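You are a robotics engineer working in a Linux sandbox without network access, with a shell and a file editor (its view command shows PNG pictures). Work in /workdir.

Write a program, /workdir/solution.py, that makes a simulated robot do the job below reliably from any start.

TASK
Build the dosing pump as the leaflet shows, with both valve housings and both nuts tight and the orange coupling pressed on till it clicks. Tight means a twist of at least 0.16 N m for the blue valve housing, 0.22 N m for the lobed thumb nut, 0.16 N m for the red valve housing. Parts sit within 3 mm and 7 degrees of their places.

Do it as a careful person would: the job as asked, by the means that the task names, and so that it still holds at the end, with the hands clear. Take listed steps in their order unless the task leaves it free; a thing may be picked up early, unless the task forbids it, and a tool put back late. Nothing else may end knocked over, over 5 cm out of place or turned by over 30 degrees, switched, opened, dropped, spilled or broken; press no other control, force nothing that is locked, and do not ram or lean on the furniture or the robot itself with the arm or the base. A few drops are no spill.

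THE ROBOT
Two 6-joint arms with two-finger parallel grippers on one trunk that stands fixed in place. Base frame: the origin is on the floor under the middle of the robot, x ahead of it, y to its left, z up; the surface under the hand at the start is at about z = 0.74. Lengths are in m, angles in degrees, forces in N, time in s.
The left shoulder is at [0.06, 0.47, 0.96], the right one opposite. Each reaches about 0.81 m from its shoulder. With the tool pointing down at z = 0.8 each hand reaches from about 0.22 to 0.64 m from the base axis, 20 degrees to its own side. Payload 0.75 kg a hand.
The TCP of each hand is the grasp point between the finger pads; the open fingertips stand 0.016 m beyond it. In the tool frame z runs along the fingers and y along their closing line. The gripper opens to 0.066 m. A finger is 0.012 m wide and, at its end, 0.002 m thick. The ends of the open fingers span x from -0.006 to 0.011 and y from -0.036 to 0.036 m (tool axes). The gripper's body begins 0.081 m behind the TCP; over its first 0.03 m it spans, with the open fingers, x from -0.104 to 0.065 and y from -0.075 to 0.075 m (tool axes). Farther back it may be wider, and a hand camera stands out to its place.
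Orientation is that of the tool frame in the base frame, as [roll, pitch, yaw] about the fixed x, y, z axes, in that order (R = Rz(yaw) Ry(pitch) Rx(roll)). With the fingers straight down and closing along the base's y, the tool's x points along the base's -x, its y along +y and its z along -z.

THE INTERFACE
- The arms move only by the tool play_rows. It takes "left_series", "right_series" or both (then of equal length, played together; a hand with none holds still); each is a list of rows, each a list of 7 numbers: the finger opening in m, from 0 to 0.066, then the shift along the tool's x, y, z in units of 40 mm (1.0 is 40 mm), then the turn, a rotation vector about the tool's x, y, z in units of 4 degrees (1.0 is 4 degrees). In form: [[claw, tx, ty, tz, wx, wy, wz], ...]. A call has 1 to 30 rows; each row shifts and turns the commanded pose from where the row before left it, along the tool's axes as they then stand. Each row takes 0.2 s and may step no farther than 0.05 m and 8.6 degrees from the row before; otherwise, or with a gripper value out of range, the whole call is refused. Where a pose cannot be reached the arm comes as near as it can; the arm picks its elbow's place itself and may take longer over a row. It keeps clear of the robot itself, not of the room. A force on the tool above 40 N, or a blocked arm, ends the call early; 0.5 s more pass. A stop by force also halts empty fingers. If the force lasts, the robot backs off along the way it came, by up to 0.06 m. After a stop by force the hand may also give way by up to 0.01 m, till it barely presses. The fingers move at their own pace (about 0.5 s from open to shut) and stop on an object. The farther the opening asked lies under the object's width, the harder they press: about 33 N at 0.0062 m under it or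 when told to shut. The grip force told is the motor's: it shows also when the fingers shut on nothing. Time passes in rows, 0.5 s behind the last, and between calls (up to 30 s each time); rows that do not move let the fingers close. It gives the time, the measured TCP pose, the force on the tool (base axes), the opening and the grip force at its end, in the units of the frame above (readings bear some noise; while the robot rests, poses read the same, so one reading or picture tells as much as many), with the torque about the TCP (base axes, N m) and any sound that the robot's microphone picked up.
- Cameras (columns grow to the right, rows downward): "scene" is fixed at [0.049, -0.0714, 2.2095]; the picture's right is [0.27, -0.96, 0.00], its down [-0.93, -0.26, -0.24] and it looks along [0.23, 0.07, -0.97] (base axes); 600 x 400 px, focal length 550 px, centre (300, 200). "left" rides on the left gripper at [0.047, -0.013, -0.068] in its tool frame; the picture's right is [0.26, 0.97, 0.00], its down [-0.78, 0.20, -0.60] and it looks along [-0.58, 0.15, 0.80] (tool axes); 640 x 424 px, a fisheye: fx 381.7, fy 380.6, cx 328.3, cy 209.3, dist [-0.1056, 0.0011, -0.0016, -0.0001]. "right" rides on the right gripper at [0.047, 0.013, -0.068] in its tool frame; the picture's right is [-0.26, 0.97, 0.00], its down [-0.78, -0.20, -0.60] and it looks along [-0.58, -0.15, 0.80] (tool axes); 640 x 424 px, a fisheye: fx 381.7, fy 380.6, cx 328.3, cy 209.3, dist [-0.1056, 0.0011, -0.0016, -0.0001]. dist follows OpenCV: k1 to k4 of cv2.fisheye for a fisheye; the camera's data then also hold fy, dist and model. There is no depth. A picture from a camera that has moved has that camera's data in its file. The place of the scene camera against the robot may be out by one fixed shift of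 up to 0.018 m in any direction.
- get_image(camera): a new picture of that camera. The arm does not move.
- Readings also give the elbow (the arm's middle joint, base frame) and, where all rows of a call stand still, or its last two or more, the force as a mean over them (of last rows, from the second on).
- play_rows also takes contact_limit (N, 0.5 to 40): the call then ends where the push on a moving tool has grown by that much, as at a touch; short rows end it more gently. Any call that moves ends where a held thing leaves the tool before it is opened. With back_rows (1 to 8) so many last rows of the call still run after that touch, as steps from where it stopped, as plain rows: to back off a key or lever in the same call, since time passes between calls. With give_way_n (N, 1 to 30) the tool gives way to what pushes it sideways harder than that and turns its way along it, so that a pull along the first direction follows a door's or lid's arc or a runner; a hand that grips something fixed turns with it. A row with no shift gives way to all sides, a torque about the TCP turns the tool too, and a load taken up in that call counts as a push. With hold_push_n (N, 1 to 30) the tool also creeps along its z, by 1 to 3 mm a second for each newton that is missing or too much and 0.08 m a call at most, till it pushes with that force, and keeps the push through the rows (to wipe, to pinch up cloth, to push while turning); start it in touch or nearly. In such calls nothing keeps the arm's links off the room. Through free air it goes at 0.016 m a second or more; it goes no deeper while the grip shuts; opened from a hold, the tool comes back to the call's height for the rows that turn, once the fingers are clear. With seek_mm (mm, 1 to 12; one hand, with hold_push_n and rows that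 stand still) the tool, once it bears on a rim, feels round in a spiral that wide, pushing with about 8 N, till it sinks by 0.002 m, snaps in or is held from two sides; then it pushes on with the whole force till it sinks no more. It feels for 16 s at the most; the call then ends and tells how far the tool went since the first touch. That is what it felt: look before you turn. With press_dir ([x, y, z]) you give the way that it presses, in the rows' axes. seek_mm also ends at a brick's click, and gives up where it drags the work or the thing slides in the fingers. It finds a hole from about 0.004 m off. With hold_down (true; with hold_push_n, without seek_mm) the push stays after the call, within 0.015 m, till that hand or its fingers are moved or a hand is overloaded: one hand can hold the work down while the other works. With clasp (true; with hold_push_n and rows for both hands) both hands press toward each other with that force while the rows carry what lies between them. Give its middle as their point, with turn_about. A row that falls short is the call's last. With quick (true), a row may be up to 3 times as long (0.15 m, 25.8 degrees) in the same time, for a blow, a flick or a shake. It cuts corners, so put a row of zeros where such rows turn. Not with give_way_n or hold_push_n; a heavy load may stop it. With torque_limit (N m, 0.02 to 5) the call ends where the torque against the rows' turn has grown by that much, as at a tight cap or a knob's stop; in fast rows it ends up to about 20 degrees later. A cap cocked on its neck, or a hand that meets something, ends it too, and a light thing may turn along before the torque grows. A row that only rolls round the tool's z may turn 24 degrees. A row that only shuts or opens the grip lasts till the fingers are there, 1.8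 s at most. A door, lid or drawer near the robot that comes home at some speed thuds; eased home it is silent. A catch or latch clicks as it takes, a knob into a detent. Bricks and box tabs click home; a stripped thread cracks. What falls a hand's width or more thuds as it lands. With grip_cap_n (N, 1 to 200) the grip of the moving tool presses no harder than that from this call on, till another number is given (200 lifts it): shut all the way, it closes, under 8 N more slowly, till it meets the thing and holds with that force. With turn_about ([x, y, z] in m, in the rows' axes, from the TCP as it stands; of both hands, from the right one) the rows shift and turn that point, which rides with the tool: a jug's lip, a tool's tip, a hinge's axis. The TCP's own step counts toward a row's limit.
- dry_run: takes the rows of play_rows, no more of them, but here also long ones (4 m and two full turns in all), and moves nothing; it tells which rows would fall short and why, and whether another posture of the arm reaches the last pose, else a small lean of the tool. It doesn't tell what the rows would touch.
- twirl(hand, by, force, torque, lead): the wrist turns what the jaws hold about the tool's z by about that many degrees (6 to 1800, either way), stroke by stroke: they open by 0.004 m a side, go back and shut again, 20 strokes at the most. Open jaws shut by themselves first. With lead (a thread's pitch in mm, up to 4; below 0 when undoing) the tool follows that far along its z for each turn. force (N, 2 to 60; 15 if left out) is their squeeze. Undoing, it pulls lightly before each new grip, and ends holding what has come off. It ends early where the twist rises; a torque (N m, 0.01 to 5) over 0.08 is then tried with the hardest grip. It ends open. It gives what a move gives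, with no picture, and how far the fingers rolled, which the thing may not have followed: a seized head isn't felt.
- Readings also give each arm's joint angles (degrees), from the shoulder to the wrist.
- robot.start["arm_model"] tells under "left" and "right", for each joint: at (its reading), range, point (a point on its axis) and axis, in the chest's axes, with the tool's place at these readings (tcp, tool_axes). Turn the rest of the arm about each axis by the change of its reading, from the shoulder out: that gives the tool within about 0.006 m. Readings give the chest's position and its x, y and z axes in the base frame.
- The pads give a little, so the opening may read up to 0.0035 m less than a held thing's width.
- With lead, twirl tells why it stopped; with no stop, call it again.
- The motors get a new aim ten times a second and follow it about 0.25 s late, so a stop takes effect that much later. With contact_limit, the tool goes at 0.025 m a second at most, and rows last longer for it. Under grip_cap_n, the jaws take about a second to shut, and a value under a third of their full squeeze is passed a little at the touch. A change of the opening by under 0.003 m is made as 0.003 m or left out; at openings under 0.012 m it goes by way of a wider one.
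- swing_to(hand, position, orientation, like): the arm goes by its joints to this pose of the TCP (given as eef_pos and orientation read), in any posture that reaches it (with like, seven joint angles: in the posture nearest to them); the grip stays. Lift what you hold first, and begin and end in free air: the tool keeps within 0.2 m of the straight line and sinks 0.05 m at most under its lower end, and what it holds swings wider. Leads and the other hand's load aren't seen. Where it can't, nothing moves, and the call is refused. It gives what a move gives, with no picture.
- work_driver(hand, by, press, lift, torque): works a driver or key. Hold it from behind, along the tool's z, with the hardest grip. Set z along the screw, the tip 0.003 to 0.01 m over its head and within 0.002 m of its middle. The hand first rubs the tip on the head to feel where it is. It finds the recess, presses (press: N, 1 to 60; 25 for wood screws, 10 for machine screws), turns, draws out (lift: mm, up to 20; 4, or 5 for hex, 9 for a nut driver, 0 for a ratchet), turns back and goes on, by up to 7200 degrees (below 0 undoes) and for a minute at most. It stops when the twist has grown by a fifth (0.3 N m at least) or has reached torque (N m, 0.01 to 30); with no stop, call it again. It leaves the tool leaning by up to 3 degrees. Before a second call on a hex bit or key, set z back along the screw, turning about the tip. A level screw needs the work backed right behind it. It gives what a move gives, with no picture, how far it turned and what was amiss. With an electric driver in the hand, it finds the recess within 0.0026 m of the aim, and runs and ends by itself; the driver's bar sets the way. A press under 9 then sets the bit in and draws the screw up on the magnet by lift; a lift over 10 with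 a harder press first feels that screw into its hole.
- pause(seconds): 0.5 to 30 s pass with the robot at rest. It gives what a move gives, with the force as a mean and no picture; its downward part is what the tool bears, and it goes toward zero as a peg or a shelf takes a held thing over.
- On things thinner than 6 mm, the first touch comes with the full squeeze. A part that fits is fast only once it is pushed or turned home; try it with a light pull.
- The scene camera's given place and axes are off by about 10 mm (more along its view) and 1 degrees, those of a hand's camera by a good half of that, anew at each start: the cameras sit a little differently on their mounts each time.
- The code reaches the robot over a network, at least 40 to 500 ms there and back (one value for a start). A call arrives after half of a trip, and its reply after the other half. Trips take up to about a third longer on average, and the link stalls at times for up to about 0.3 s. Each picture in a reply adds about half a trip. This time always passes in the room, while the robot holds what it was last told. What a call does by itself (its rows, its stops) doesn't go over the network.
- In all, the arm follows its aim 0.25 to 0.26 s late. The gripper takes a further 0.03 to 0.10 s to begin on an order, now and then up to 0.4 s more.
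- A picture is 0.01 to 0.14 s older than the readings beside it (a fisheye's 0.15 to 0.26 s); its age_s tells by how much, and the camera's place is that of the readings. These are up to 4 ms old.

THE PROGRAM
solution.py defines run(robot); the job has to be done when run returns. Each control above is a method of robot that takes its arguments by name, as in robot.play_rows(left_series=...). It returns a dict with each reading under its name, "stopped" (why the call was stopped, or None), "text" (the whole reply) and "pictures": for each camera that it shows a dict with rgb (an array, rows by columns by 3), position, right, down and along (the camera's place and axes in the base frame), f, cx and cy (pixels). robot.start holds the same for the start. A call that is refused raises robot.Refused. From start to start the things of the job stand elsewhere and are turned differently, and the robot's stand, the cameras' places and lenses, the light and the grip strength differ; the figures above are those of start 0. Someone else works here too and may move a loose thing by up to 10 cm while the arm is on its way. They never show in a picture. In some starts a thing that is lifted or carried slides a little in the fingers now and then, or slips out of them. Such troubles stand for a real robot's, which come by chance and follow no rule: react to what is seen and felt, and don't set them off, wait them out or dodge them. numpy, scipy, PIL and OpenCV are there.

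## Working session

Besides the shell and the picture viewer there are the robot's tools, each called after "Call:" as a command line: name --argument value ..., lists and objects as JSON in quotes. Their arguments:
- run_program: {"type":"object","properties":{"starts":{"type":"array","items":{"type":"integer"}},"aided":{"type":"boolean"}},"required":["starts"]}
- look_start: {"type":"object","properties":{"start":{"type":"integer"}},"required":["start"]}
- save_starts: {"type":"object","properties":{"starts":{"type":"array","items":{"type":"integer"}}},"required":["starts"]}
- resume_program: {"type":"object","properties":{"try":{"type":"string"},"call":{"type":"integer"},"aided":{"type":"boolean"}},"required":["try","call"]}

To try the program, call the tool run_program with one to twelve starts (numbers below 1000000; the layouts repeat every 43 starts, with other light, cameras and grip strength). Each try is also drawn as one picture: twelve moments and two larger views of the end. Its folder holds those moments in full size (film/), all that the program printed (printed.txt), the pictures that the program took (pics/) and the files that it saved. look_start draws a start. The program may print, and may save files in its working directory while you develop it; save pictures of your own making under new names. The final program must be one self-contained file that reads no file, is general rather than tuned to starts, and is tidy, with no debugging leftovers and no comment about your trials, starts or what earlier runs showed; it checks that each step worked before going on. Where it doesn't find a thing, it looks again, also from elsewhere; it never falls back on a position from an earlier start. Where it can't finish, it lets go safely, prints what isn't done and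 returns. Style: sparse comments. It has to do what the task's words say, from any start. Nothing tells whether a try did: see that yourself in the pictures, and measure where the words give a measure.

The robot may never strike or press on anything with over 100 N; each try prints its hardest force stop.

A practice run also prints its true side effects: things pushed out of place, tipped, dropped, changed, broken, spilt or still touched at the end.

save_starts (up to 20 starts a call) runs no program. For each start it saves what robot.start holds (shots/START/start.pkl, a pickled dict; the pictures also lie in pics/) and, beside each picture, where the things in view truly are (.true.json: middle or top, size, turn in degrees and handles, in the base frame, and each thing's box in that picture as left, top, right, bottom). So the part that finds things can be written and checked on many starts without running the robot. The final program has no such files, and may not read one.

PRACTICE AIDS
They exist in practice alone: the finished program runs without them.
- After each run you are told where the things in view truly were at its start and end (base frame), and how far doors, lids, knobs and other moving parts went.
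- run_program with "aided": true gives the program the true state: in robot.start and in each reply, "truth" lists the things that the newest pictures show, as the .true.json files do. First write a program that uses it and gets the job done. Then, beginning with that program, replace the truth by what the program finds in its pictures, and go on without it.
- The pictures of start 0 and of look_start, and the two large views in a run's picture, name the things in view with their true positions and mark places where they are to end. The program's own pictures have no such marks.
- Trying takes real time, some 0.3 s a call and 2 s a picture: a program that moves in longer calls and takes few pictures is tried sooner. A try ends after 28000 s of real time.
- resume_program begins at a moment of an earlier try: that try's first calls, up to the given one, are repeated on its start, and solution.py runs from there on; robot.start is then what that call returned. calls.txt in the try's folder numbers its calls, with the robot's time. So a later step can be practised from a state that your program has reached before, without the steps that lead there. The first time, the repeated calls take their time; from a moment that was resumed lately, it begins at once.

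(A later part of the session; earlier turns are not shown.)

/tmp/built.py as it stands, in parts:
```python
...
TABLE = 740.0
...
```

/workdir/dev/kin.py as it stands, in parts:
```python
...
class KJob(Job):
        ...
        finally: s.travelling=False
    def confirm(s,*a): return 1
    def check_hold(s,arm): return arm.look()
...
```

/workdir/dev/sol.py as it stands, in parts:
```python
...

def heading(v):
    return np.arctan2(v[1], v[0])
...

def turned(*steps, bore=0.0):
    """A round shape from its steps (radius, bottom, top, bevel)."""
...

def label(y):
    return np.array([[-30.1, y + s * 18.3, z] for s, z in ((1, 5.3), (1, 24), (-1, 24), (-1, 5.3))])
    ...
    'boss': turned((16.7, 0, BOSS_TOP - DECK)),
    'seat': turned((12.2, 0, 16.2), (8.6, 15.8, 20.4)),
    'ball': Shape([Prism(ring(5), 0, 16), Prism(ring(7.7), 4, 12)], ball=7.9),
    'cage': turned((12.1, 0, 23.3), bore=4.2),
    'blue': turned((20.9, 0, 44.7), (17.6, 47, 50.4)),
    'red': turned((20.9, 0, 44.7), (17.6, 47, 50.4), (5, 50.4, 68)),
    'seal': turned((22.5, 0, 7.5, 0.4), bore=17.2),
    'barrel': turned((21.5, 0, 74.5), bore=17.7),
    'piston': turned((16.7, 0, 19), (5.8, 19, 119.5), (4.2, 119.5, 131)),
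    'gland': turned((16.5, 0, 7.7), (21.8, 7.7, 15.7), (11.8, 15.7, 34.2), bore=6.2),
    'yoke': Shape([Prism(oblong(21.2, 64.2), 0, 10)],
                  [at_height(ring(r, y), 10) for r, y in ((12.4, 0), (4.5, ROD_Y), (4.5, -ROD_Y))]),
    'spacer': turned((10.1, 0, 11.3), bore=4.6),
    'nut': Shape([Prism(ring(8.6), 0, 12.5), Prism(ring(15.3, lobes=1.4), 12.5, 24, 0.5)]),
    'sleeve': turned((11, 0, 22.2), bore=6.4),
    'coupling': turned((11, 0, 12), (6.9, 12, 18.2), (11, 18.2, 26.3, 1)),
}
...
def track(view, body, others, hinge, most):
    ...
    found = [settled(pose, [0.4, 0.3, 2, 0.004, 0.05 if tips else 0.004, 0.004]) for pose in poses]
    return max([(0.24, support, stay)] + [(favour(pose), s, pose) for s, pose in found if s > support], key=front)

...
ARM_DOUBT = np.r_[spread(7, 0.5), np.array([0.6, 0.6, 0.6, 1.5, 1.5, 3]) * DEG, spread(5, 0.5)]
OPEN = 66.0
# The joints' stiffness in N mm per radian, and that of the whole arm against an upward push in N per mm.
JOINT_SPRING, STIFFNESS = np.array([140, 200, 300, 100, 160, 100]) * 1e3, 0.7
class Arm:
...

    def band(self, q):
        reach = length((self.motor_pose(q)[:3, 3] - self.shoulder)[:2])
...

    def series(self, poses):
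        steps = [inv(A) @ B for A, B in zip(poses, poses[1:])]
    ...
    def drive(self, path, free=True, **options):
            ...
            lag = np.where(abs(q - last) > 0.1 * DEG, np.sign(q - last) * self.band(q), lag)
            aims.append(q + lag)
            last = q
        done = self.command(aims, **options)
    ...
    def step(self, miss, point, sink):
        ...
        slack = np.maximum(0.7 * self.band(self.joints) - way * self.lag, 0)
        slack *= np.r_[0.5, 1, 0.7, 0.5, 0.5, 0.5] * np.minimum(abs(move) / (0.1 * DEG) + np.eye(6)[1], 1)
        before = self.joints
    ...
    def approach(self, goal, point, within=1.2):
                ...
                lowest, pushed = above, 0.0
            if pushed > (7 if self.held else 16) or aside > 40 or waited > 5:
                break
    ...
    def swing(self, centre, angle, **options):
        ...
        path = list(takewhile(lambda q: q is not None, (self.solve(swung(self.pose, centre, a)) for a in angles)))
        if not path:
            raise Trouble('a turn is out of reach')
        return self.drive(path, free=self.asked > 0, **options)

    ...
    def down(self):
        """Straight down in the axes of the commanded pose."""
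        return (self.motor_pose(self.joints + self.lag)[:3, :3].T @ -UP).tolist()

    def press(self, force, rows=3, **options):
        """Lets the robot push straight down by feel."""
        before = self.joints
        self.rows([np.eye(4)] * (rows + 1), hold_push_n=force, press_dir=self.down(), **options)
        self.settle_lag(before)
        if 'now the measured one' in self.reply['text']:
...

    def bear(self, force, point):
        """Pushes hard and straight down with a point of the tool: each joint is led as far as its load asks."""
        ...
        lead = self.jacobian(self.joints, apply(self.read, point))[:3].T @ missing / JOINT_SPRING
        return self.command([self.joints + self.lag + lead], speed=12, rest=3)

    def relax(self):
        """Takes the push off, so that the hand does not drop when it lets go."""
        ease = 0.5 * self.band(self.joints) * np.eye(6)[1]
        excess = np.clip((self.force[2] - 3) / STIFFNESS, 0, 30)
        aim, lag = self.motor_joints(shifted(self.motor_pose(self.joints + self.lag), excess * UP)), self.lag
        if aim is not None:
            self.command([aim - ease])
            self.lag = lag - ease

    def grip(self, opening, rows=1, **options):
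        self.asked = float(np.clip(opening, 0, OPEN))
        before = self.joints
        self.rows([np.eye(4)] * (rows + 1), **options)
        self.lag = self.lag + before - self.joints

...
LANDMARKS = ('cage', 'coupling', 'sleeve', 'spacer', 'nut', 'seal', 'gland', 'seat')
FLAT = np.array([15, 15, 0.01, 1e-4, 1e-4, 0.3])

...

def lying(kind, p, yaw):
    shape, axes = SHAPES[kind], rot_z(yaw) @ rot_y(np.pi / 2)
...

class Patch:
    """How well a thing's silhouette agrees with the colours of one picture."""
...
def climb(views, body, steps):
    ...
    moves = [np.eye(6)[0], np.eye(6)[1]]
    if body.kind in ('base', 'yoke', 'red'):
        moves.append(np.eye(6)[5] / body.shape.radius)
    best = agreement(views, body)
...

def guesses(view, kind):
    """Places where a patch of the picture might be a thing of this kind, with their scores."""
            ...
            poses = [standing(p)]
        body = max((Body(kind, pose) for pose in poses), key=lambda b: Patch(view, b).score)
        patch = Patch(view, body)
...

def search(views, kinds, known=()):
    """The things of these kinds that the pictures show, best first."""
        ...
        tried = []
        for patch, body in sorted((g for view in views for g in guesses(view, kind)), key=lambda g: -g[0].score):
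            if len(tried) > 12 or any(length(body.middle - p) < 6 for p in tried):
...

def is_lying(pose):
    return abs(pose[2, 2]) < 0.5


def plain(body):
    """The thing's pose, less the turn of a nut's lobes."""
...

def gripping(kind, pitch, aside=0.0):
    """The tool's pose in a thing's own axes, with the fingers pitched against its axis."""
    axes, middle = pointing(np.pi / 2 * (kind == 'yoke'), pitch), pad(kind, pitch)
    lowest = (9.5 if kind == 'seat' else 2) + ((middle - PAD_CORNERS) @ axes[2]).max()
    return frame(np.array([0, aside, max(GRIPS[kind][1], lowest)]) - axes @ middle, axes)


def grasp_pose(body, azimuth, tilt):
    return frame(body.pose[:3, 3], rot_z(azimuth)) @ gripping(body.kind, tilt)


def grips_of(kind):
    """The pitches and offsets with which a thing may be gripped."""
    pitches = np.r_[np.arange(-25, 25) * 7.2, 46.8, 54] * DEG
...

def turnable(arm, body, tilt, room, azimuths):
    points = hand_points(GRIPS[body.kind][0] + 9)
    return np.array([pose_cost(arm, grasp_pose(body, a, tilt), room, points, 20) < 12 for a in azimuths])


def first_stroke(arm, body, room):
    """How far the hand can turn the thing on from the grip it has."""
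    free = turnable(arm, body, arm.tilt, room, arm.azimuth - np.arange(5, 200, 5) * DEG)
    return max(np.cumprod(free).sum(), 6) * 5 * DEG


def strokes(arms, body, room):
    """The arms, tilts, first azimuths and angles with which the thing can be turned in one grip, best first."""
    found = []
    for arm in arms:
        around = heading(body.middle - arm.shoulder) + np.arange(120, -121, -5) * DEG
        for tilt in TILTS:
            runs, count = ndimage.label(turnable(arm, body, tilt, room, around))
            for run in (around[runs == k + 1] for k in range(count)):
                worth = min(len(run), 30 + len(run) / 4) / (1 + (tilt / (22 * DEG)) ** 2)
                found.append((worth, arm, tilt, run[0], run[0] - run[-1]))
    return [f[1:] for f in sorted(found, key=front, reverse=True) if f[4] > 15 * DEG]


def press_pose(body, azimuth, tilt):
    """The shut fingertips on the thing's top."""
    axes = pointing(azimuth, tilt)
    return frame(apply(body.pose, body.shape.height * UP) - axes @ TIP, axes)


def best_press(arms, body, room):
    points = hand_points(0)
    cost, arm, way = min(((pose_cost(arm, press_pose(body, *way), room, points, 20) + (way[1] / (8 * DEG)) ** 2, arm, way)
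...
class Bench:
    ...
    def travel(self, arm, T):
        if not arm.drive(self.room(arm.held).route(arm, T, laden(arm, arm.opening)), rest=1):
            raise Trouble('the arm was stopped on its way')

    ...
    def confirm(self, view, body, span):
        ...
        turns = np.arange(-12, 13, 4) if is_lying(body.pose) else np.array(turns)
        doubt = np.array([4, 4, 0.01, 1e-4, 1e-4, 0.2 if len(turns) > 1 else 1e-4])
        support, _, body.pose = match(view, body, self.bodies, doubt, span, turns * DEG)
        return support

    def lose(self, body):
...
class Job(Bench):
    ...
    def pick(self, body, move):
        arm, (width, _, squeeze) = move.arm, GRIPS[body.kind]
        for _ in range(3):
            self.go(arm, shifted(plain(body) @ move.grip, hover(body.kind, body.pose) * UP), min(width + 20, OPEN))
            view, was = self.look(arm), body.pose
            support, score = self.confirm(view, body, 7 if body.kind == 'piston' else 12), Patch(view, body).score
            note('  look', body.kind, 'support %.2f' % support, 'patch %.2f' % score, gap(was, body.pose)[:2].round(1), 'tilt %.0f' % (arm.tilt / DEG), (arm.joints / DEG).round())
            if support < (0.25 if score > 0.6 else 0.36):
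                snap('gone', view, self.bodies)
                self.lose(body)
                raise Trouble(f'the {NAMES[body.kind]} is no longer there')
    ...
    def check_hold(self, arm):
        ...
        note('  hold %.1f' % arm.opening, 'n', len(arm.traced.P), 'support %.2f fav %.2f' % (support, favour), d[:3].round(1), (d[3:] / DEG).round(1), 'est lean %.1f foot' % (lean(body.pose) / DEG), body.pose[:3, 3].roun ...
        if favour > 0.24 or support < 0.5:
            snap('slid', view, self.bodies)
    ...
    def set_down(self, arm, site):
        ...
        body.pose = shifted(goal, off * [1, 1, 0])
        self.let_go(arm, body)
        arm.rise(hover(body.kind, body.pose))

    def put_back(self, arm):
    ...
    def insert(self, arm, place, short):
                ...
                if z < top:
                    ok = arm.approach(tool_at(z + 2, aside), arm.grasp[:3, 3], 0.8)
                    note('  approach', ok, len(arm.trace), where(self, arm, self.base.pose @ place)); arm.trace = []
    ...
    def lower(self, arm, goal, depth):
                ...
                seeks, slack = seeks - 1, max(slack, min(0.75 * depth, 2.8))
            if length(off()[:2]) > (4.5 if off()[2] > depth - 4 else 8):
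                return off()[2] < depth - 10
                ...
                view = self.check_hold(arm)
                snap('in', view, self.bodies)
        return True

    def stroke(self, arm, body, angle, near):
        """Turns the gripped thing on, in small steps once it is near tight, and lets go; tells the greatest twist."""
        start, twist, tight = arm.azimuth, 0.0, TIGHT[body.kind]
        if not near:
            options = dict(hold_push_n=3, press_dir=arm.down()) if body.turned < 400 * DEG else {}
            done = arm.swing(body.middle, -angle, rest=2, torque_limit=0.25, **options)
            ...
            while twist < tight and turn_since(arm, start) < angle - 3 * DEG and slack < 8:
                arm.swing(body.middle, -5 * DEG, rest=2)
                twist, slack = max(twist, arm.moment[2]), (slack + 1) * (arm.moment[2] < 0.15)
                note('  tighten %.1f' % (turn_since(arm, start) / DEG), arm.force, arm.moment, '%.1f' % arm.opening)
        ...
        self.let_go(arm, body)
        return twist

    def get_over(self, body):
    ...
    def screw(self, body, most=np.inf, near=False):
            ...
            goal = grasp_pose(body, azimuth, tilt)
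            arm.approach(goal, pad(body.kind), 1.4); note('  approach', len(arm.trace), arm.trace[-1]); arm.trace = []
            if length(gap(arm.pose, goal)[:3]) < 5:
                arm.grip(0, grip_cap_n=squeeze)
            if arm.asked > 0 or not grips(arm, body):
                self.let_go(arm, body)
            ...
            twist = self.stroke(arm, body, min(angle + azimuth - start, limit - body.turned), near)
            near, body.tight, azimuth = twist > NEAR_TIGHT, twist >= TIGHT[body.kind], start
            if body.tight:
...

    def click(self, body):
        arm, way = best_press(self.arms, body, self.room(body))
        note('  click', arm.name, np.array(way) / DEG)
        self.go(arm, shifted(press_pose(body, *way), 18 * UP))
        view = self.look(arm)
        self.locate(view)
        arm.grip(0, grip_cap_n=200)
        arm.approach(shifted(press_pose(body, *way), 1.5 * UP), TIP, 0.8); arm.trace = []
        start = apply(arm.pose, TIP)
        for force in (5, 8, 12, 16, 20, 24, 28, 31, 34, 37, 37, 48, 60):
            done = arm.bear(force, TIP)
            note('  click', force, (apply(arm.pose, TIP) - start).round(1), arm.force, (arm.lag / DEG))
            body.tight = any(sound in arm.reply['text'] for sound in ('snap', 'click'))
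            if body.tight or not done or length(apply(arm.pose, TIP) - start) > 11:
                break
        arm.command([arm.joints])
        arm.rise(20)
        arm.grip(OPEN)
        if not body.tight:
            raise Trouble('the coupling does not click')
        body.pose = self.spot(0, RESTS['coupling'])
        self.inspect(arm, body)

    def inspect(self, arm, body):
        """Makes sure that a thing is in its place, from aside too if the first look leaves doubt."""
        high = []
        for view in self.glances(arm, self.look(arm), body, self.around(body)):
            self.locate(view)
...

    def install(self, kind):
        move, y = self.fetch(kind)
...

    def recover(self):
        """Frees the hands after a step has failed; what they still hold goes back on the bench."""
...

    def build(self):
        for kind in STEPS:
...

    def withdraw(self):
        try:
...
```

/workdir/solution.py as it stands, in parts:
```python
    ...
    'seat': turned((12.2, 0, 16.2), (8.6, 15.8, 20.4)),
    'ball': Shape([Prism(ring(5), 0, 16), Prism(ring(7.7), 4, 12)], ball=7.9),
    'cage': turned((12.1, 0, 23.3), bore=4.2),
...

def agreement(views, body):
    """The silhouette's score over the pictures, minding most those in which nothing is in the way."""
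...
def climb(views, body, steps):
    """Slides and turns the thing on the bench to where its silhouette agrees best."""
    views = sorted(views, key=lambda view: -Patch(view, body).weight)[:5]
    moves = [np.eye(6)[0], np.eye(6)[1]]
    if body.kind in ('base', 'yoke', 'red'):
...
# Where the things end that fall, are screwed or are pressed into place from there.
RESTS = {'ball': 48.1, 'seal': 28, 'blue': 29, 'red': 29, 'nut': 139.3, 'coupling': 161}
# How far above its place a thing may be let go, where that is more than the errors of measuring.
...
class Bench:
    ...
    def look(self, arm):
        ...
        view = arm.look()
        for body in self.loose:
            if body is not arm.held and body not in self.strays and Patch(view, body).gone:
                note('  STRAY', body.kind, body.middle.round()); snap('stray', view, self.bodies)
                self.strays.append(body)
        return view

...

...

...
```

```bash
cd /workdir; cp -r src src_041; cd dev; cat > e_tmp.py <<'E'
from ed import *
# arms
between('d',"    def band(self, q):","    def series(",'''    def reach(self, q):
        return length((self.motor_pose(q)[:3, 3] - self.shoulder)[:2])

    def band(self, q):
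        return FRICTION * np.r_[1, np.clip(0.25 + self.reach(q) / 620, 0.6, 1.25), 1, 1, 1, 1]

''')
sub('d',"OPEN = 66.0\n","""OPEN, SHOULDER = 66.0, np.eye(6)[1]
# How far the shoulder gives way for each mm that the arm reaches out.
SAG = 0.003 * DEG * SHOULDER
""")
sub('d',"            aims.append(q + lag)\n","            aims.append(q + lag - SAG * (self.reach(q) - self.reach(self.joints)))\n")
sub('d',"+ np.eye(6)[1], 1)","+ SHOULDER, 1)")
sub('d',"if pushed > (7 if self.held else 16) or aside > 40","if pushed > (7 if self.held else 16) or (self.held and self.force[2] > 13) or aside > 40")
sub('d',"""        if not path:
            raise Trouble('a turn is out of reach')
        return self.drive(""","        return bool(path) and self.drive(")
sub('d','''    def press(self, force, rows=3, **options):
        """Lets the robot push straight down by feel."""
        before = self.joints
        self.rows([np.eye(4)] * (rows + 1), hold_push_n=force, press_dir=self.down(), **options)
''','''    def press(self, force, rows=3, **options):
        """Lets the robot push straight down by feel, or pull up with a force below zero."""
        before, way = self.joints, (np.sign(force) * self.down()).tolist()
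        self.rows([np.eye(4)] * (rows + 1), hold_push_n=abs(force), press_dir=way, **options)
''')
sub('d',"return (self.motor_pose(self.joints + self.lag)[:3, :3].T @ -UP).tolist()","return self.motor_pose(self.joints + self.lag)[:3, :3].T @ -UP")
sub('h',"press_dir=arm.down())","press_dir=arm.down().tolist())")
sub('d',"def bear(self, force, point):","def bear(self, force, point, speed=12):")
sub('d',"lead], speed=12, rest=3)","lead], speed=speed, rest=3)")
between('d',"    def relax(self):","    def grip(",'''    def relax(self):
        """Takes the push off bit by bit, so that the hand neither drops nor jumps when it lets go."""
        ease, level = 0.5 * self.band(self.joints) * SHOULDER, self.pose[2, 3]
        for _ in range(5):
            excess = np.clip((self.force[2] - 3) / STIFFNESS, 0, 7)
            aim, lag = self.motor_joints(shifted(self.motor_pose(self.joints + self.lag), excess * UP)), self.lag
            if aim is None:
                return
            self.command([aim - ease])
            self.lag, ease = lag - ease, 0
            if self.force[2] < 6 or self.pose[2, 3] > level + 0.6:
                return

''')
sub('h',"""        if not arm.drive(self.room(arm.held).route(arm, T, laden(arm, arm.opening)), rest=1):
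""","""        path = self.room(arm.held).route(arm, T, laden(arm, arm.opening))
        if not arm.drive([q - 0.3 * DEG * SHOULDER for q in path], rest=1):
""")
# shapes
between('b',"def turned(","def label(",'''def turned(*steps, bores=(0, 0)):
    """A round shape from its steps (radius, bottom, top, bevel), and the bores in its top and its foot."""
    prisms = [Prism(ring(r), *rest) for r, *rest in steps]
    return Shape(prisms, [at_height(ring(r), z) for r, z in zip(bores, (prisms[-1].z1, 0)) if r])


''')
for a,b in (("(8.6, 15.8, 20.4))","(8.6, 15.8, 20.4), bores=(5.3, 4.5))"),("bore=4.2","bores=(4.2, 9)"),("(17.6, 47, 50.4)),","(17.6, 47, 50.4), bores=(0, 17.3)),"),
  ("(5, 50.4, 68)),","(5, 50.4, 68), bores=(0, 17.3)),"),("bore=17.2","bores=(17.2, 0)"),("bore=17.7","bores=(17.7, 17.7)"),("bore=6.2","bores=(6.2, 6.2)"),("bore=4.6","bores=(4.6, 4.6)"),
  ("bore=6.4","bores=(6.4, 6.4)"),("(11, 18.2, 26.3, 1)),","(11, 18.2, 26.3, 1), bores=(0, 4.5)),"),("12.5, 24, 0.5)]),","12.5, 24, 0.5)], [at_height(ring(4.5), 0)]),")): sub('b',a,b)
# finding
sub('e',"FLAT = np.array","""# The leans at which a thing that has fallen can come to rest, besides upright.
LEANS = {'seat': (90, 180), 'cage': (90, 180), 'blue': (90, 180), 'red': (90, 180), 'coupling': (90, 180),
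         'barrel': (90,), 'spacer': (90,), 'sleeve': (90,), 'piston': (96.4,), 'gland': (90, 118.4, 180), 'nut': (64, 90, 180)}
FLAT = np.array""")
between('e',"def lying(","class Patch",'''def lying(kind, p, yaw, lean=90 * DEG):
    shape, axes = SHAPES[kind], rot_z(yaw) @ rot_y(lean)
    heart = axes[:, 2] * min(shape.height / 2, 25)
    return frame((p[0] - heart[0], p[1] - heart[1], TABLE - (shape.corners @ axes[2]).min()), axes)


def fallen(kind, p):
    """The poses other than upright in which a thing can rest at p."""
    return [lying(kind, p, yaw * DEG, lean * DEG) for lean in LEANS.get(kind, ())
            for yaw in range(0, 360 if lean < 180 else 1, 10 if kind == 'piston' else 20)]


''')
sub('e',"    if body.kind in ('base', 'yoke', 'red'):\n        moves.append(np.eye(6)[5] / body.shape.radius)","    if body.kind in ('base', 'yoke') or is_lying(body.pose):\n        moves.append(np.eye(6)[5] / max(body.shape.radius, body.shape.height / 3))")
sub('g',"def is_lying(pose):\n    return abs(pose[2, 2]) < 0.5\n\n\n","")
sub('a',"def heading(v):","def is_lying(T):\n    return abs(T[2, 2]) < 0.5\n\n\ndef heading(v):")
sub('e',"def guesses(view, kind):","def guesses(view, kind, anyhow=False):")
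sub('e',"        body = max((Body(kind, pose) for pose in poses)","        poses += fallen(kind, p) if anyhow else []\n        body = max((Body(kind, pose) for pose in poses)")
sub('e',"def search(views, kinds, known=()):","def search(views, kinds, known=()):")
sub('e',"for g in guesses(view, kind))","for g in guesses(view, kind, bool(known)))")
# plan
between('g',"def gripping(","def grasp_pose(",'''def gripping(kind, pitch, aside=0.0):
    """The tool's pose in a thing's own axes, with the fingers pitched against its axis."""
    axes, middle = pointing(np.pi / 2 * (kind == 'yoke'), pitch), pad(kind, pitch)
    below, height = (middle - PAD_CORNERS) @ axes[2], GRIPS[kind][1]
    if kind == 'piston' and abs(pitch) > 55 * DEG:
        height = 65
    elif abs(pitch) > 90 * DEG:
        height = min(height, SHAPES[kind].height - 2 + below.min())
    height = max(height, (9.5 if kind == 'seat' else 2) + below.max())
    return frame(np.array([0, aside, height]) - axes @ middle, axes)


''')
between('g',"def turnable(","def press_pose(",'''def turnable(arm, body, tilt, room, azimuths):
    """The elbow's bend at each azimuth of the hand on a thing, or 0 where the hand cannot work."""
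    points, bends = hand_points(GRIPS[body.kind][0] + 9), []
    for T in (grasp_pose(body, azimuth, tilt) for azimuth in azimuths):
        q = arm.solve(T)
        bends.append(q[2] if pose_cost(arm, T, room, points, 20) < 12 and q[1] < 63 * DEG and q[2] > 32 * DEG else 0)
    return np.array(bends)


def first_stroke(arm, body, room):
    """How far the hand can turn the thing on from the grip it has."""
    free = turnable(arm, body, arm.tilt, room, arm.azimuth - np.arange(5, 200, 5) * DEG) > 0
    return max(np.cumprod(free).sum(), 8) * 5 * DEG


def strokes(arms, body, room):
    """The arms, tilts, first azimuths and angles with which the thing can be turned in one grip, best first."""
    found = []
    for arm in arms:
        around = heading(body.middle - arm.shoulder) + np.arange(120, -121, -5) * DEG
        for tilt in TILTS:
            bends = turnable(arm, body, tilt, room, around)
            runs, count = ndimage.label(bends)
            for run in (np.flatnonzero(runs == k + 1) for k in range(count)):
                steps, stretched = run[-1] + 1 - run, np.maximum(50 * DEG - bends[run], 0)
                worth = np.minimum(steps, 30 + steps / 4) / (1 + (tilt / (22 * DEG)) ** 2) / (1 + (stretched / (8 * DEG)) ** 2)
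                first = around[run[worth.argmax()]]
                found.append((worth.max(), arm, tilt, first, first - around[run[-1]]))
    return [f[1:] for f in sorted(found, key=front, reverse=True) if f[4] > 15 * DEG]


''')
sub('c',"max([(0.24, support, stay)]","max([(0.33, support, stay)]")
sub('h',"if favour > 0.24 or","if favour > 0.33 or")
# job
sub('h',"""        doubt = np.array([4, 4, 0.01, 1e-4, 1e-4, 0.2 if len(turns) > 1 else 1e-4])
        support, _, body.pose = match(view, body, self.bodies, doubt, span, turns * DEG)
        return support
""","""        doubt = np.array([4, 4, 1.5, 1e-4, 1e-4, 0.2 if len(turns) > 1 else 1e-4])
        support, _, pose = match(view, body, self.bodies, doubt, span, turns * DEG)
        # The steeper the view, the more the bench's height says about the distance.
        ray = unit(body.middle - view.eye)
        body.pose = shifted(pose, ray * ray[2] * (body.pose[2, 3] - pose[2, 3]) / (ray[2] ** 2 + 0.25))
        return support
""")
sub('h',"ok = arm.approach(tool_at(z + 2, aside),","ok = arm.approach(tool_at(z + 2 + short * (z < home), aside),")
sub('h',"""            if length(off()[:2]) > (4.5 if off()[2] > depth - 4 else 8):""","""            if length(off()[:2]) > (2.4 if kind == 'nut' else 4.5 if off()[2] > depth - 4 else 8):""")
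sub('h',"""                snap('in', view, self.bodies)
        return True
""","""                snap('in', view, self.bodies)
        return length(off()[3:5]) < 8 * DEG
""")
sub('h',"steps once it is near tight, and lets go; tells","steps once it is near tight; tells")
sub('h',"""                arm.swing(body.middle, -5 * DEG, rest=2)
""","""                if not arm.swing(body.middle, -5 * DEG, rest=2):
                    break
""")
sub('h',"""        self.let_go(arm, body)
        return twist
""","""        return twist
""")
sub('h',"""            arm.approach(goal, pad(body.kind), 1.4); note('  approach', len(arm.trace), arm.trace[-1]); arm.trace = []
            if length(gap(arm.pose, goal)[:3]) < 5:
                arm.grip(0, grip_cap_n=squeeze)
""","""            for _ in range(3):
                arm.approach(goal, pad(body.kind), 1.4); note('  approach', len(arm.trace), arm.trace[-1]); arm.trace = []
                if length(gap(arm.pose, goal)[:3]) < 5:
                    arm.grip(0, grip_cap_n=squeeze)
                    break
                arm.relax()
                arm.rise(10)
""")
sub('h',"""            near, body.tight, azimuth =""","""            self.let_go(arm, body)
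            near, body.tight, azimuth =""")
between('h',"    def click(self, body):","    def inspect(",'''    def click(self, body):
        """Presses ever harder; as the robot stops at 40 N, later tries add the last newtons in one short shove."""
        arm, way = best_press(self.arms, body, self.room(body))
        note('  click', arm.name, np.array(way) / DEG)
        for gentle, speed in ((37, 12), (28, 12), (28, 18), (24, 24)):
            self.go(arm, shifted(press_pose(body, *way), 18 * UP))
            self.locate(self.look(arm))
            arm.grip(0, grip_cap_n=200)
            arm.approach(shifted(press_pose(body, *way), 1.5 * UP), TIP, 0.8); arm.trace = []
            start = apply(arm.pose, TIP)
            for force in [f for f in (5, 8, 12, 16, 20, 24, 28, 31, 34, 37) if f <= gentle] + [50, 60]:
                done = arm.bear(force, TIP, speed)
                note('  click', force, (apply(arm.pose, TIP) - start).round(1), arm.force, (arm.lag / DEG))
                body.tight = any(sound in arm.reply['text'] for sound in ('snap', 'click'))
                if body.tight or not done or length(apply(arm.pose, TIP) - start) > 11:
                    break
            arm.command([arm.joints])
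            arm.rise(20)
            arm.grip(OPEN)
            if body.tight:
                body.pose = self.spot(0, RESTS['coupling'])
            self.inspect(arm, body)
            if body.tight:
                return
        raise Trouble('the coupling does not click')

''')
between('h',"    def install(self, kind):","    def recover(",'''    def start_thread(self, arm, goal):
        """Gives the held thing its first turn; a nut is then tried with a light pull."""
        body = arm.held
        body.pose, body.turned = goal, 0.0
        self.stroke(arm, body, first_stroke(arm, body, self.room(body)), False)
        note('  started', where(self, arm, goal))
        if body.kind == 'nut':
            level = self.level(arm)
            arm.press(-1, rows=4)
            note('  tug', where(self, arm, goal))
            if self.level(arm) > level + 4:
                raise Trouble('the nut has not caught its thread')

    def install(self, kind):
        move, y = self.fetch(kind)
        arm, body = move.arm, move.arm.held
        goal, short = self.goal(arm, move.site)
        place = inv(self.base.pose) @ goal; note('  short', short)
        self.insert(arm, place, short)
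        if kind in SCREWED:
            self.start_thread(arm, self.base.pose @ place)
        else:
            body.pose = self.spot(y, RESTS[kind]) if kind in ('ball', 'seal') else self.base.pose @ place
        self.loose.remove(body)
        self.fitted.append(body)
        self.todo[kind].remove(y)
        self.let_go(arm, body)
        arm.rise(hover(kind, body.pose))
        self.inspect(arm, body)

''')
between('h',"    def build(self):","    def withdraw(",'''    def progress(self):
        return sum(1 + body.turned // (2 * np.pi) for body in self.fitted)

    def build(self):
        for kind in STEPS:
            failures, best = 0, self.progress()
            while self.unfinished(kind):
                try:
                    self.recover()
                    self.find_strays()
                    if self.todo[kind]:
                        self.clear_ahead(kind)
                        self.install(kind)
                    if kind in FASTENED:
                        self.fasten(kind)
                except Trouble as trouble:
                    note('TROUBLE', trouble)
                    failures, best = 1 + failures * (self.progress() <= best), max(best, self.progress())
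                    if failures > 4 or 'to be seen' in str(trouble):
                        raise
            stage(self, kind)

''')
E
python3 e_tmp.py && cd .. && dev/build.sh dev/wrap.py dev/m.py && cd dev && cat > t_ball.py <<'E'
from rp import *
for d in sorted(glob.glob('/workdir/runs/039_*')+glob.glob('/workdir/runs/041_*')):
    R=Run(d.split('/')[-1]); out=[]
    for l in R.log:
        if 'gauge ball' in l or 'gauge seat' in l:
            n=int(l.split()[0]); kind=l.split()[2]; job=R.job(n); v=R.view(job,n,GRIPS[kind][0]+9)
            job.fitted=[b for b in job.fitted if b.kind not in('ball','seat')]+[Body('seat',job.spot(y,33)) for y in PORTS]; job.loose=[b for b in job.loose if b.kind not in('ball','seat')]
            if not job.locate(v): continue
            seat=min(job.fitted,key=lambda b:length(b.middle-v.tool[:3,3])); y=apply(inv(job.base.pose),seat.middle)[1]
            ball=Body('ball',job.spot(y,47.5)); s1=fit([v],ball,np.array([.5,.5,.5,1e-3,1e-3,1e-3]),job.bodies,(4,2.5))[0].support(ball.pose)
            bore=Body('seat',seat.pose,Shape([Prism(ring(5.3),19.9,20.7)])); s0=fit([v],bore,np.array([.5,.5,.5,1e-3,1e-3,1e-3]),[],(4,2.5))[0].support(bore.pose)
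            g=v.image[...,0]; P=ball.middle+at_height(np.vstack([ring(r) for r in(2,4,6)]),0)@(v.pose[:3,:3].T); dark=np.mean(v.pick(g,v.project(P))<0.45*np.percentile(v.pick(g,v.project(apply(seat.pose,at_height(ring(10.4),16.2)))),75))
            out.append(f'{kind} {s1:.2f} {s0:.2f} d{dark:.2f} |')
    print(d[-11:],*out)
E
python3 t_ball.py
```

```text
039_start10 seat 0.29 0.26 d0.41 | seat 0.37 0.17 d0.30 | ball 0.53 0.48 d0.10 | ball 0.74 0.43 d0.27 |
039_start11
039_start13 seat 0.29 0.23 d0.34 | seat 0.31 0.38 d0.25 | ball 0.57 0.66 d0.13 | ball 0.58 0.52 d0.17 |
039_start14 seat 0.38 0.18 d0.42 | seat 0.37 0.24 d0.31 | ball 0.70 0.45 d0.10 | ball 0.89 0.47 d0.17 |
039_start15 seat 0.22 0.29 d0.33 | seat 0.24 0.31 d0.33 | ball 0.72 0.37 d0.14 | ball 0.83 0.40 d0.15 |
039_start16 seat 0.32 0.29 d0.21 | seat 0.36 0.41 d0.48 | ball 0.77 0.29 d0.21 | ball 0.61 0.50 d0.16 |
039_start17 seat 0.23 0.27 d0.27 | seat 0.33 0.46 d0.48 | ball 0.66 0.35 d0.12 | ball 0.98 0.50 d0.13 |
039_start18 seat 0.21 0.42 d0.28 | seat 0.07 0.28 d0.32 | ball 0.53 0.52 d0.07 | ball 0.71 0.37 d0.17 |
039_start19 seat 0.33 0.29 d0.35 | seat 0.40 0.29 d0.38 | ball 0.55 0.50 d0.04 | ball 0.53 0.67 d0.14 |
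/039_start7 seat 0.94 0.47 d0.37 | ball 0.89 0.40 d0.22 | ball 0.68 0.67 d0.12 |
/039_start8 seat 0.22 0.19 d0.18 | seat 0.11 0.44 d0.15 | ball 0.66 0.39 d0.06 | ball 0.85 0.47 d0.17 |
/039_start9 seat 0.26 0.53 d0.19 | seat 0.08 0.17 d0.07 | ball 0.62 0.30 d0.16 | ball 0.63 0.63 d0.11 |
041_start45 seat 0.19 0.25 d0.24 | seat 0.73 0.40 d0.53 | ball 0.66 0.43 d0.15 | ball 0.43 0.77 d0.55 |
041_start47 seat 0.16 0.23 d0.28 | seat 0.12 0.48 d0.12 | ball 0.67 0.43 d0.08 | ball 0.72 0.40 d0.22 |
041_start50 seat 0.35 0.29 d0.42 | ball 0.54 0.48 d0.18 | ball 0.66 0.70 d0.15 |
041_start51 seat 0.25 0.30 d0.29 | seat 0.08 0.36 d0.17 | ball 0.74 0.65 d0.07 | ball 0.69 0.53 d0.12 |
041_start53 seat 0.24 0.41 d0.36 | seat 0.25 0.27 d0.28 | ball 0.62 0.50 d0.11 | ball 0.73 0.33 d0.18 |
041_start54 seat 0.23 0.21 d0.29 | seat 0.17 0.17 d0.19 | seat 0.39 0.35 d0.32 | ball 0.60 0.55 d0.12 | ball 0.73 0.45 d0.17 |
041_start57 seat 0.40 0.27 d0.41 | seat 0.34 0.19 d0.32 | ball 0.57 0.32 d0.15 | ball 0.87 0.53 d0.16 |
041_start58 seat 0.21 0.23 d0.16 | seat 0.37 0.24 d0.38 | ball 0.64 0.37 d0.11 | ball 0.94 0.45 d0.14 |
041_start59 seat 0.27 0.24 d0.30 | seat 0.24 0.27 d0.42 | ball 0.82 0.56 d0.19 | ball 0.67 0.56 d0.14 |
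041_start60 seat 0.14 0.11 d0.23 | seat 0.23 0.49 d0.58 | ball 0.51 0.56 d0.16 | ball 0.81 0.40 d0.19 |
041_start61 seat 0.46 0.33 d0.35 | seat 0.11 0.14 d0.25 | ball 0.65 0.45 d0.10 | ball 0.56 0.52 d0.17 |
041_start62 seat 0.34 0.41 d0.32 | seat 0.25 0.31 d0.43 | ball 0.70 0.30 d0.07 | ball 0.95 0.47 d0.20 |
```

```bash
cd /workdir/dev; cat > t_x.py <<'E'
from rp import *
ims=[]
for name in ('041_start45','041_start53','041_start57','041_start61'):
    R=Run(name)
    for l in [l for l in R.log if 'gauge seat' in l][:2]:
        n=int(l.split()[0]); job=R.job(n); v=R.view(job,n,33)
        job.fitted=[Body('seat',job.spot(y,33)) for y in PORTS]; job.loose=[b for b in job.loose if b.kind not in('ball','seat')]; job.locate(v)
        seat=min(job.fitted,key=lambda b:length(b.middle-v.tool[:3,3])); fit([v],seat,np.array([.5,.5,1.5,.002,.002,.1]),job.bodies)
        c=np.int32(v.project(seat.middle)); c=np.clip(c,60,v.size-60); ims.append(draw(v,[seat,job.base],3,(c[0]-60,c[1]-60,c[0]+60,c[1]+60)))
save(ims,4)
E
python3 t_x.py
```

```text
(no output)
```

View /tmp/a.png

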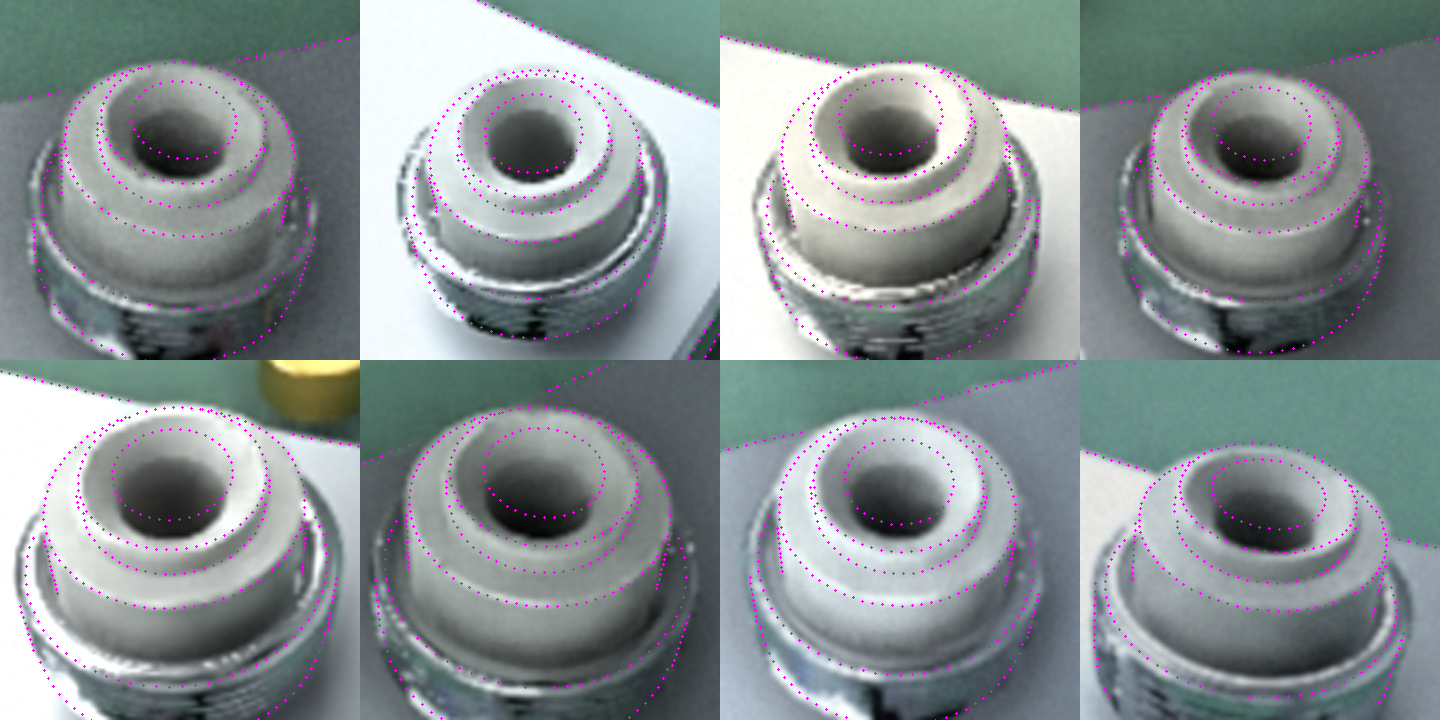

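```bash
cd /workdir/dev; sed -i 's/Prism(ring(5.3),19.9,20.7)/Prism(ring(5.0),16.7,17.5)/' t_ball.py; python3 t_ball.py | sed 's/ d0...//g'
```

```text
039_start10 seat 0.29 0.86 | seat 0.37 0.97 | ball 0.53 0.48 | ball 0.74 0.69 |
039_start11
039_start13 seat 0.29 0.94 | seat 0.31 0.91 | ball 0.57 0.47 | ball 0.58 0.57 |
039_start14 seat 0.38 0.93 | seat 0.37 0.94 | ball 0.70 0.57 | ball 0.89 0.63 |
039_start15 seat 0.22 0.93 | seat 0.24 0.97 | ball 0.72 0.30 | ball 0.83 0.47 |
039_start16 seat 0.32 0.97 | seat 0.36 0.88 | ball 0.77 0.45 | ball 0.61 0.57 |
039_start17 seat 0.23 0.97 | seat 0.33 0.71 | ball 0.66 0.53 | ball 0.98 0.57 |
039_start18 seat 0.21 0.53 | seat 0.07 0.85 | ball 0.53 0.50 | ball 0.71 0.47 |
039_start19 seat 0.33 0.97 | seat 0.40 0.93 | ball 0.55 0.47 | ball 0.53 0.43 |
/039_start7 seat 0.94 0.90 | ball 0.89 0.47 | ball 0.68 0.53 |
/039_start8 seat 0.22 0.90 | seat 0.11 0.59 | ball 0.66 0.33 | ball 0.85 0.30 |
/039_start9 seat 0.26 0.88 | seat 0.08 0.84 | ball 0.62 0.53 | ball 0.63 0.50 |
041_start45 seat 0.19 1.00 | seat 0.73 0.83 | ball 0.66 0.43 | ball 0.43 0.73 |
041_start47 seat 0.16 0.93 | seat 0.12 0.68 | ball 0.67 0.43 | ball 0.72 0.40 |
041_start50 seat 0.35 0.88 | ball 0.54 0.50 | ball 0.66 0.43 |
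041_start51 seat 0.25 1.00 | seat 0.08 0.70 | ball 0.74 0.57 | ball 0.69 0.37 |
041_start53 seat 0.24 0.93 | seat 0.25 0.87 | ball 0.62 0.57 | ball 0.73 0.63 |
041_start54 seat 0.23 0.97 | seat 0.17 0.77 | seat 0.39 0.90 | ball 0.60 0.57 | ball 0.73 0.53 |
041_start57 seat 0.40 0.91 | seat 0.34 0.94 | ball 0.57 0.61 | ball 0.87 0.63 |
041_start58 seat 0.21 0.90 | seat 0.37 0.94 | ball 0.64 0.53 | ball 0.94 0.50 |
041_start59 seat 0.27 0.91 | seat 0.24 0.94 | ball 0.82 0.53 | ball 0.67 0.47 |
041_start60 seat 0.14 0.76 | seat 0.23 0.76 | ball 0.51 0.67 | ball 0.81 0.50 |
041_start61 seat 0.46 1.00 | seat 0.11 0.88 | ball 0.65 0.57 | ball 0.56 0.50 |
041_start62 seat 0.34 0.97 | seat 0.25 0.69 | ball 0.70 0.57 | ball 0.95 0.27 |
```

```bash
cd /workdir/dev; cat > e_tmp.py <<'E'
from ed import *
sub('b',"bores=(5.3, 4.5))","bores=(0, 4.8))")
sub('b',"    'ball': Shape(","    'bore': turned((5, 2.2, 3)),\n    'ball': Shape(")
sub('h',"'ball': 48.1,","'ball': 47.5,")
sub('h','''agree there."""
        found = []
''','''agree there."""
        if body.kind == 'ball':
            probes = Body('ball', body.pose), Body('bore', body.pose)
            ball, bore = (fit([view], b, spread(0.5, 0.05), (), (4, 2.5))[0].support(b.pose) for b in probes)
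            note('  gauge ball %.2f bore %.2f' % (ball, bore))
            return 0, ball * (bore < min(0.76, ball + 0.22))
        found = []
''')
between('h',"        for body in self.loose:\n            self.refine(views, body)","    def confirm(",'''        for body in self.loose:
            if is_lying(body.pose):
                ways = body.pose, lying(body.kind, apply(body.pose, 25 * UP), heading(-body.pose[:, 2]))
                body.pose = min(ways, key=lambda pose: mat_at_barb(views, body, pose))
            refine(views, body, self.around(body))

''')
sub('e',"def guesses(",'''def mat_at_barb(views, body, pose):
    """How much of the mat shows where the red housing's barb would be."""
    barb, views = apply(pose, np.linspace(54, 66, 7)[:, None] * UP), best_views(views, body, 4)
    return np.mean([view.pick(view.colour['mat'], view.project(barb)) for view in views])


def refine(views, body, others):
    """Fits a thing on the bench to its edges; tells how well they agree."""
    def support(pose):
        return np.mean([Sight.of(view, Body(body.kind, pose), 2.5, others).support(pose) for view in views])

    views = best_views(views, body, 4)
    doubt = FLAT * [0.4, 0.4, 1, 1, 1, 1 if body.kind in ('nut', 'yoke') or is_lying(body.pose) else 1e-3]
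    spins = np.arange(0, 72, 12) * DEG if body.kind == 'nut' else [0]
    probes = [Body(body.kind, body.pose @ frame(R=rot_z(spin))) for spin in spins]
    for probe in probes:
        fit(views, probe, doubt, others, (8, 4, 2.5))
    body.pose = max((probe.pose for probe in probes), key=support)
    return support(body.pose)


def way_up(views, body, others):
    """Finds in which way a thing that may have fallen has come to rest; tells how well its edges agree."""
    probes = [Body(body.kind, pose) for pose in [body.pose, standing(body.middle)] + fallen(body.kind, body.middle)]
    distinct, ranked = [], []
    for probe in sorted(probes, key=lambda probe: -climb(views, probe, (4, 1.5))):
        if len(distinct) < 8 and all(length(probe.pose[:3, 2] - axis) > 0.35 for axis in distinct):
            distinct.append(probe.pose[:3, 2])
            refine(views, probe, others)
            alone = [Body(body.kind, probe.pose) for _ in views]
            support = np.mean([fit([view], b, spread(0.7, 0.3), others, (4, 2.5))[0].support(b.pose) for view, b in zip(views, alone)])
            ranked.append((support + agreement(views, probe), support, probe.pose))
    note('  ways', *['%.0f/%.0f %.2f %.2f;' % (lean(T) / DEG, heading(T[:, 2]) / DEG, s, t - s) for t, s, T in sorted(ranked, key=front, reverse=True)[:5]])
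    _, support, body.pose = max(ranked, key=front)
    return support


def guesses(''')
sub('e',"    views = sorted(views, key=lambda view: -Patch(view, body).weight)[:5]\n","    views = best_views(views, body, 5)\n")
sub('e',"def agreement(",'''def best_views(views, body, count):
    return sorted(views, key=lambda view: -Patch(view, body).weight)[:count]


def agreement(''')
between('h',"                if not fooled and (len(views)","        raise Trouble(f'no {NAMES[kind]} is to be seen')",'''                if not fooled and (len(views) > 1 or body.score > 0.6):
                    refine(views, body, known)
                    if kind not in LEANS or way_up(self.close_views(body, known) or views, body, known) > 0.3:
                        return body
                    self.missed += [body, body]
''')
sub('h',"    def look_for(",'''    def close_views(self, body, known):
        """Up to three pictures of a thing on the bench from close by."""
        room, points, options = self.room(), hand_points(OPEN), []
        height = TABLE + max(body.shape.height, 2 * body.shape.radius) + 45 - body.middle[2]
        for arm, azimuth, tilt in product(self.arms, AZIMUTHS, TILTS):
            axes = pointing(azimuth, tilt)
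            T = frame(body.middle - axes[:, 2] * height / np.cos(tilt), axes)
            options.append((pose_cost(arm, T, room, points, 20) + (tilt / (25 * DEG)) ** 2, arm, T))
        for cost, arm, T in sorted(options, key=front)[:5]:
            if cost < np.inf and not any(arm.held for arm in self.arms):
                with suppress(Trouble):
                    self.go(arm, T, OPEN)
                    views = list(self.glances(arm, arm.look(), body, known))
                    for view in views:
                        view.cover([b for b in known if length(b.middle - view.eye) < length(body.middle - view.eye)])
                    self.last_views = views
                    return views

    def look_for(''')
E
python3 e_tmp.py; cat > m_drop.py <<'E'
def run(robot):
    job=fresh(robot); job.survey(); stage(job,'survey')
    rng=np.random.default_rng(int(abs(job.base.middle[0]*1000))%9973); t0=time.time()
    kinds=['nut','cage','seat','blue','gland','coupling','piston','barrel','spacer','sleeve','red','ball','yoke','seal']
    P=np.array([3,2,2,2,2,2,2,2,1,1,1,1,.5,.5]); order=rng.choice(kinds,7,False,P/P.sum())
    for kind in order:
        try:
            job.recover(); job.find_strays()
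            opts=[]
            for b in [b for b in job.loose if b.kind==kind]:
                s=job.start(b,job.room(b)); m=Move(job.arms,s,s); opts.append((m.cost,b,m))
            c,body,m=min(opts,key=front,default=(99,None,None))
            if c>16: continue
            note('MOVE',kind,m.arm.name); job.pick(body,m); arm=m.arm
            for _ in range(50):
                p=np.r_[job.base.middle[:2]+rng.uniform(-1,1,2)*[120,350],TABLE+rng.uniform(50,130)+GRIPS[kind][1]]
                T=frame(p,rot(rng.normal(0,.15,3))@arm.pose[:3,:3])
                if arm.solve(T) is not None and pose_cost(arm,T,job.room(body),laden(arm,OPEN),20)<10 and length(p[:2]-job.base.middle[:2])>130: break
            else: T=shifted(arm.pose,50*UP)
            job.go(arm,T); body.pose=arm.pose@arm.grasp; note('DROP',kind,body.pose[:3,3].round(),'lean %.0f'%(lean(body.pose)/DEG))
            arm.held=None; arm.grip(OPEN,rows=6); job.lose(body); old=list(job.loose)
            job.last_views=[]; job.find_strays()
            new=[b for b in job.loose if b not in old and b.kind==kind]
            name={v:k for k,v in LONG.items()}[kind]
            note('RESULT',kind,[(b.middle.round().tolist(),round(lean(b.pose)/DEG),round(heading(b.pose[:,2])/DEG)) for b in new],'truth',[((np.array(t['centre'])*1000).round().tolist(),t['tilt'],t.get('turn')) for t in PX.truth if t['name']==name])
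            for k,v in enumerate(job.last_views): snap(f'way{k}',v,job.bodies)
            job.last_views=[]
            for b in new:
                for _ in range(3):
                    if lean(b.pose)<.3: break
                    if not job.stow(b): note('NOWAY',kind); break
                else: note('STILL',kind,lean(b.pose))
                if b.kind in LEANS:
                    v=job.look(m.arm if not job.arms[0].asked<OPEN else job.arms[0]); snap('up',v,job.bodies)
                note('AFTER',kind,b.middle.round(),[((np.array(t['centre'])*1000).round().tolist(),t['tilt']) for t in PX.truth if t['name']==name])
        except Trouble as t: note('TROUBLE',t)
        job.__dict__.pop('last_views',None); checkpoint(job,'z'+kind)
        if time.time()-t0>1500: break
    job.withdraw()
E
cd ..; echo $(( $(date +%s)+60*60 )) > dev/deadline; dev/build.sh dev/wrap.py dev/m_drop.py; cd dev; cat t_sv.py; python3 kin.py 2 4 8 14 2>&1 | tail; python3 -m pyflakes ../solution.py 2>&1 | head
```

```text
# re-runs the survey's vision on the pictures of earlier runs and compares with the truth
from rp import *
LONG={'valve seat':'seat','valve ball':'ball','ball cage':'cage','brass spacer':'spacer','barrel seal':'seal','pump barrel':'barrel','pump piston':'piston','rod gland':'gland','pump yoke':'yoke','stroke sleeve':'sleeve','blue valve housing':'blue','red valve housing':'red','lobed thumb nut':'nut','rod coupling':'coupling','pump block':'base'}
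for name in sys.argv[1:]:
    r=Run(name); job=r.job(0); n0=r.cks[0]['n']
    for a in job.arms: a.error=np.zeros(18); a.calibrated=False
    views=[r.view(job,n) for n in sorted(r.pic) if n<=n0][:20]
    t0=time.time(); found=calibrate(job.arms,views)
    T={}
    for n in sorted(r.truth):
        if n<=n0:
            for t in r.truth[n]: T[(t['name'],round(t['centre'][0],2),round(t['centre'][1],2))]=t
    err=[]
    for b in found:
        c=[length(np.array(t['centre'][:2])*1000-b.middle[:2]) for t in T.values() if LONG.get(t['name'])==b.kind]
        err.append((round(min(c,default=999)),b.kind,round(b.score,2)))
    print(name,len(views),len(found),'%.0fs'%(time.time()-t0),sorted(err)[-3:],'lowest',sorted((e[2],e[1]) for e in err)[:3],[e for e in err if e[1]=='base'],flush=True)
         ~~~~~~~~~^^
  File "/workdir/dev/sol.py", line 2274, in build
    self.fasten(kind)
    ~~~~~~~~~~~^^^^^^
  File "/workdir/dev/sol.py", line 2155, in fasten
    return self.click(bodies[0])
           ~~~~~~~~~~^^^^^^^^^^^
  File "/workdir/dev/sol.py", line 2176, in click
    done = arm.bear(force, TIP, speed)
TypeError: KArm.bear() takes 3 positional arguments but 4 were given
python3.13: No module named pyflakes
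```

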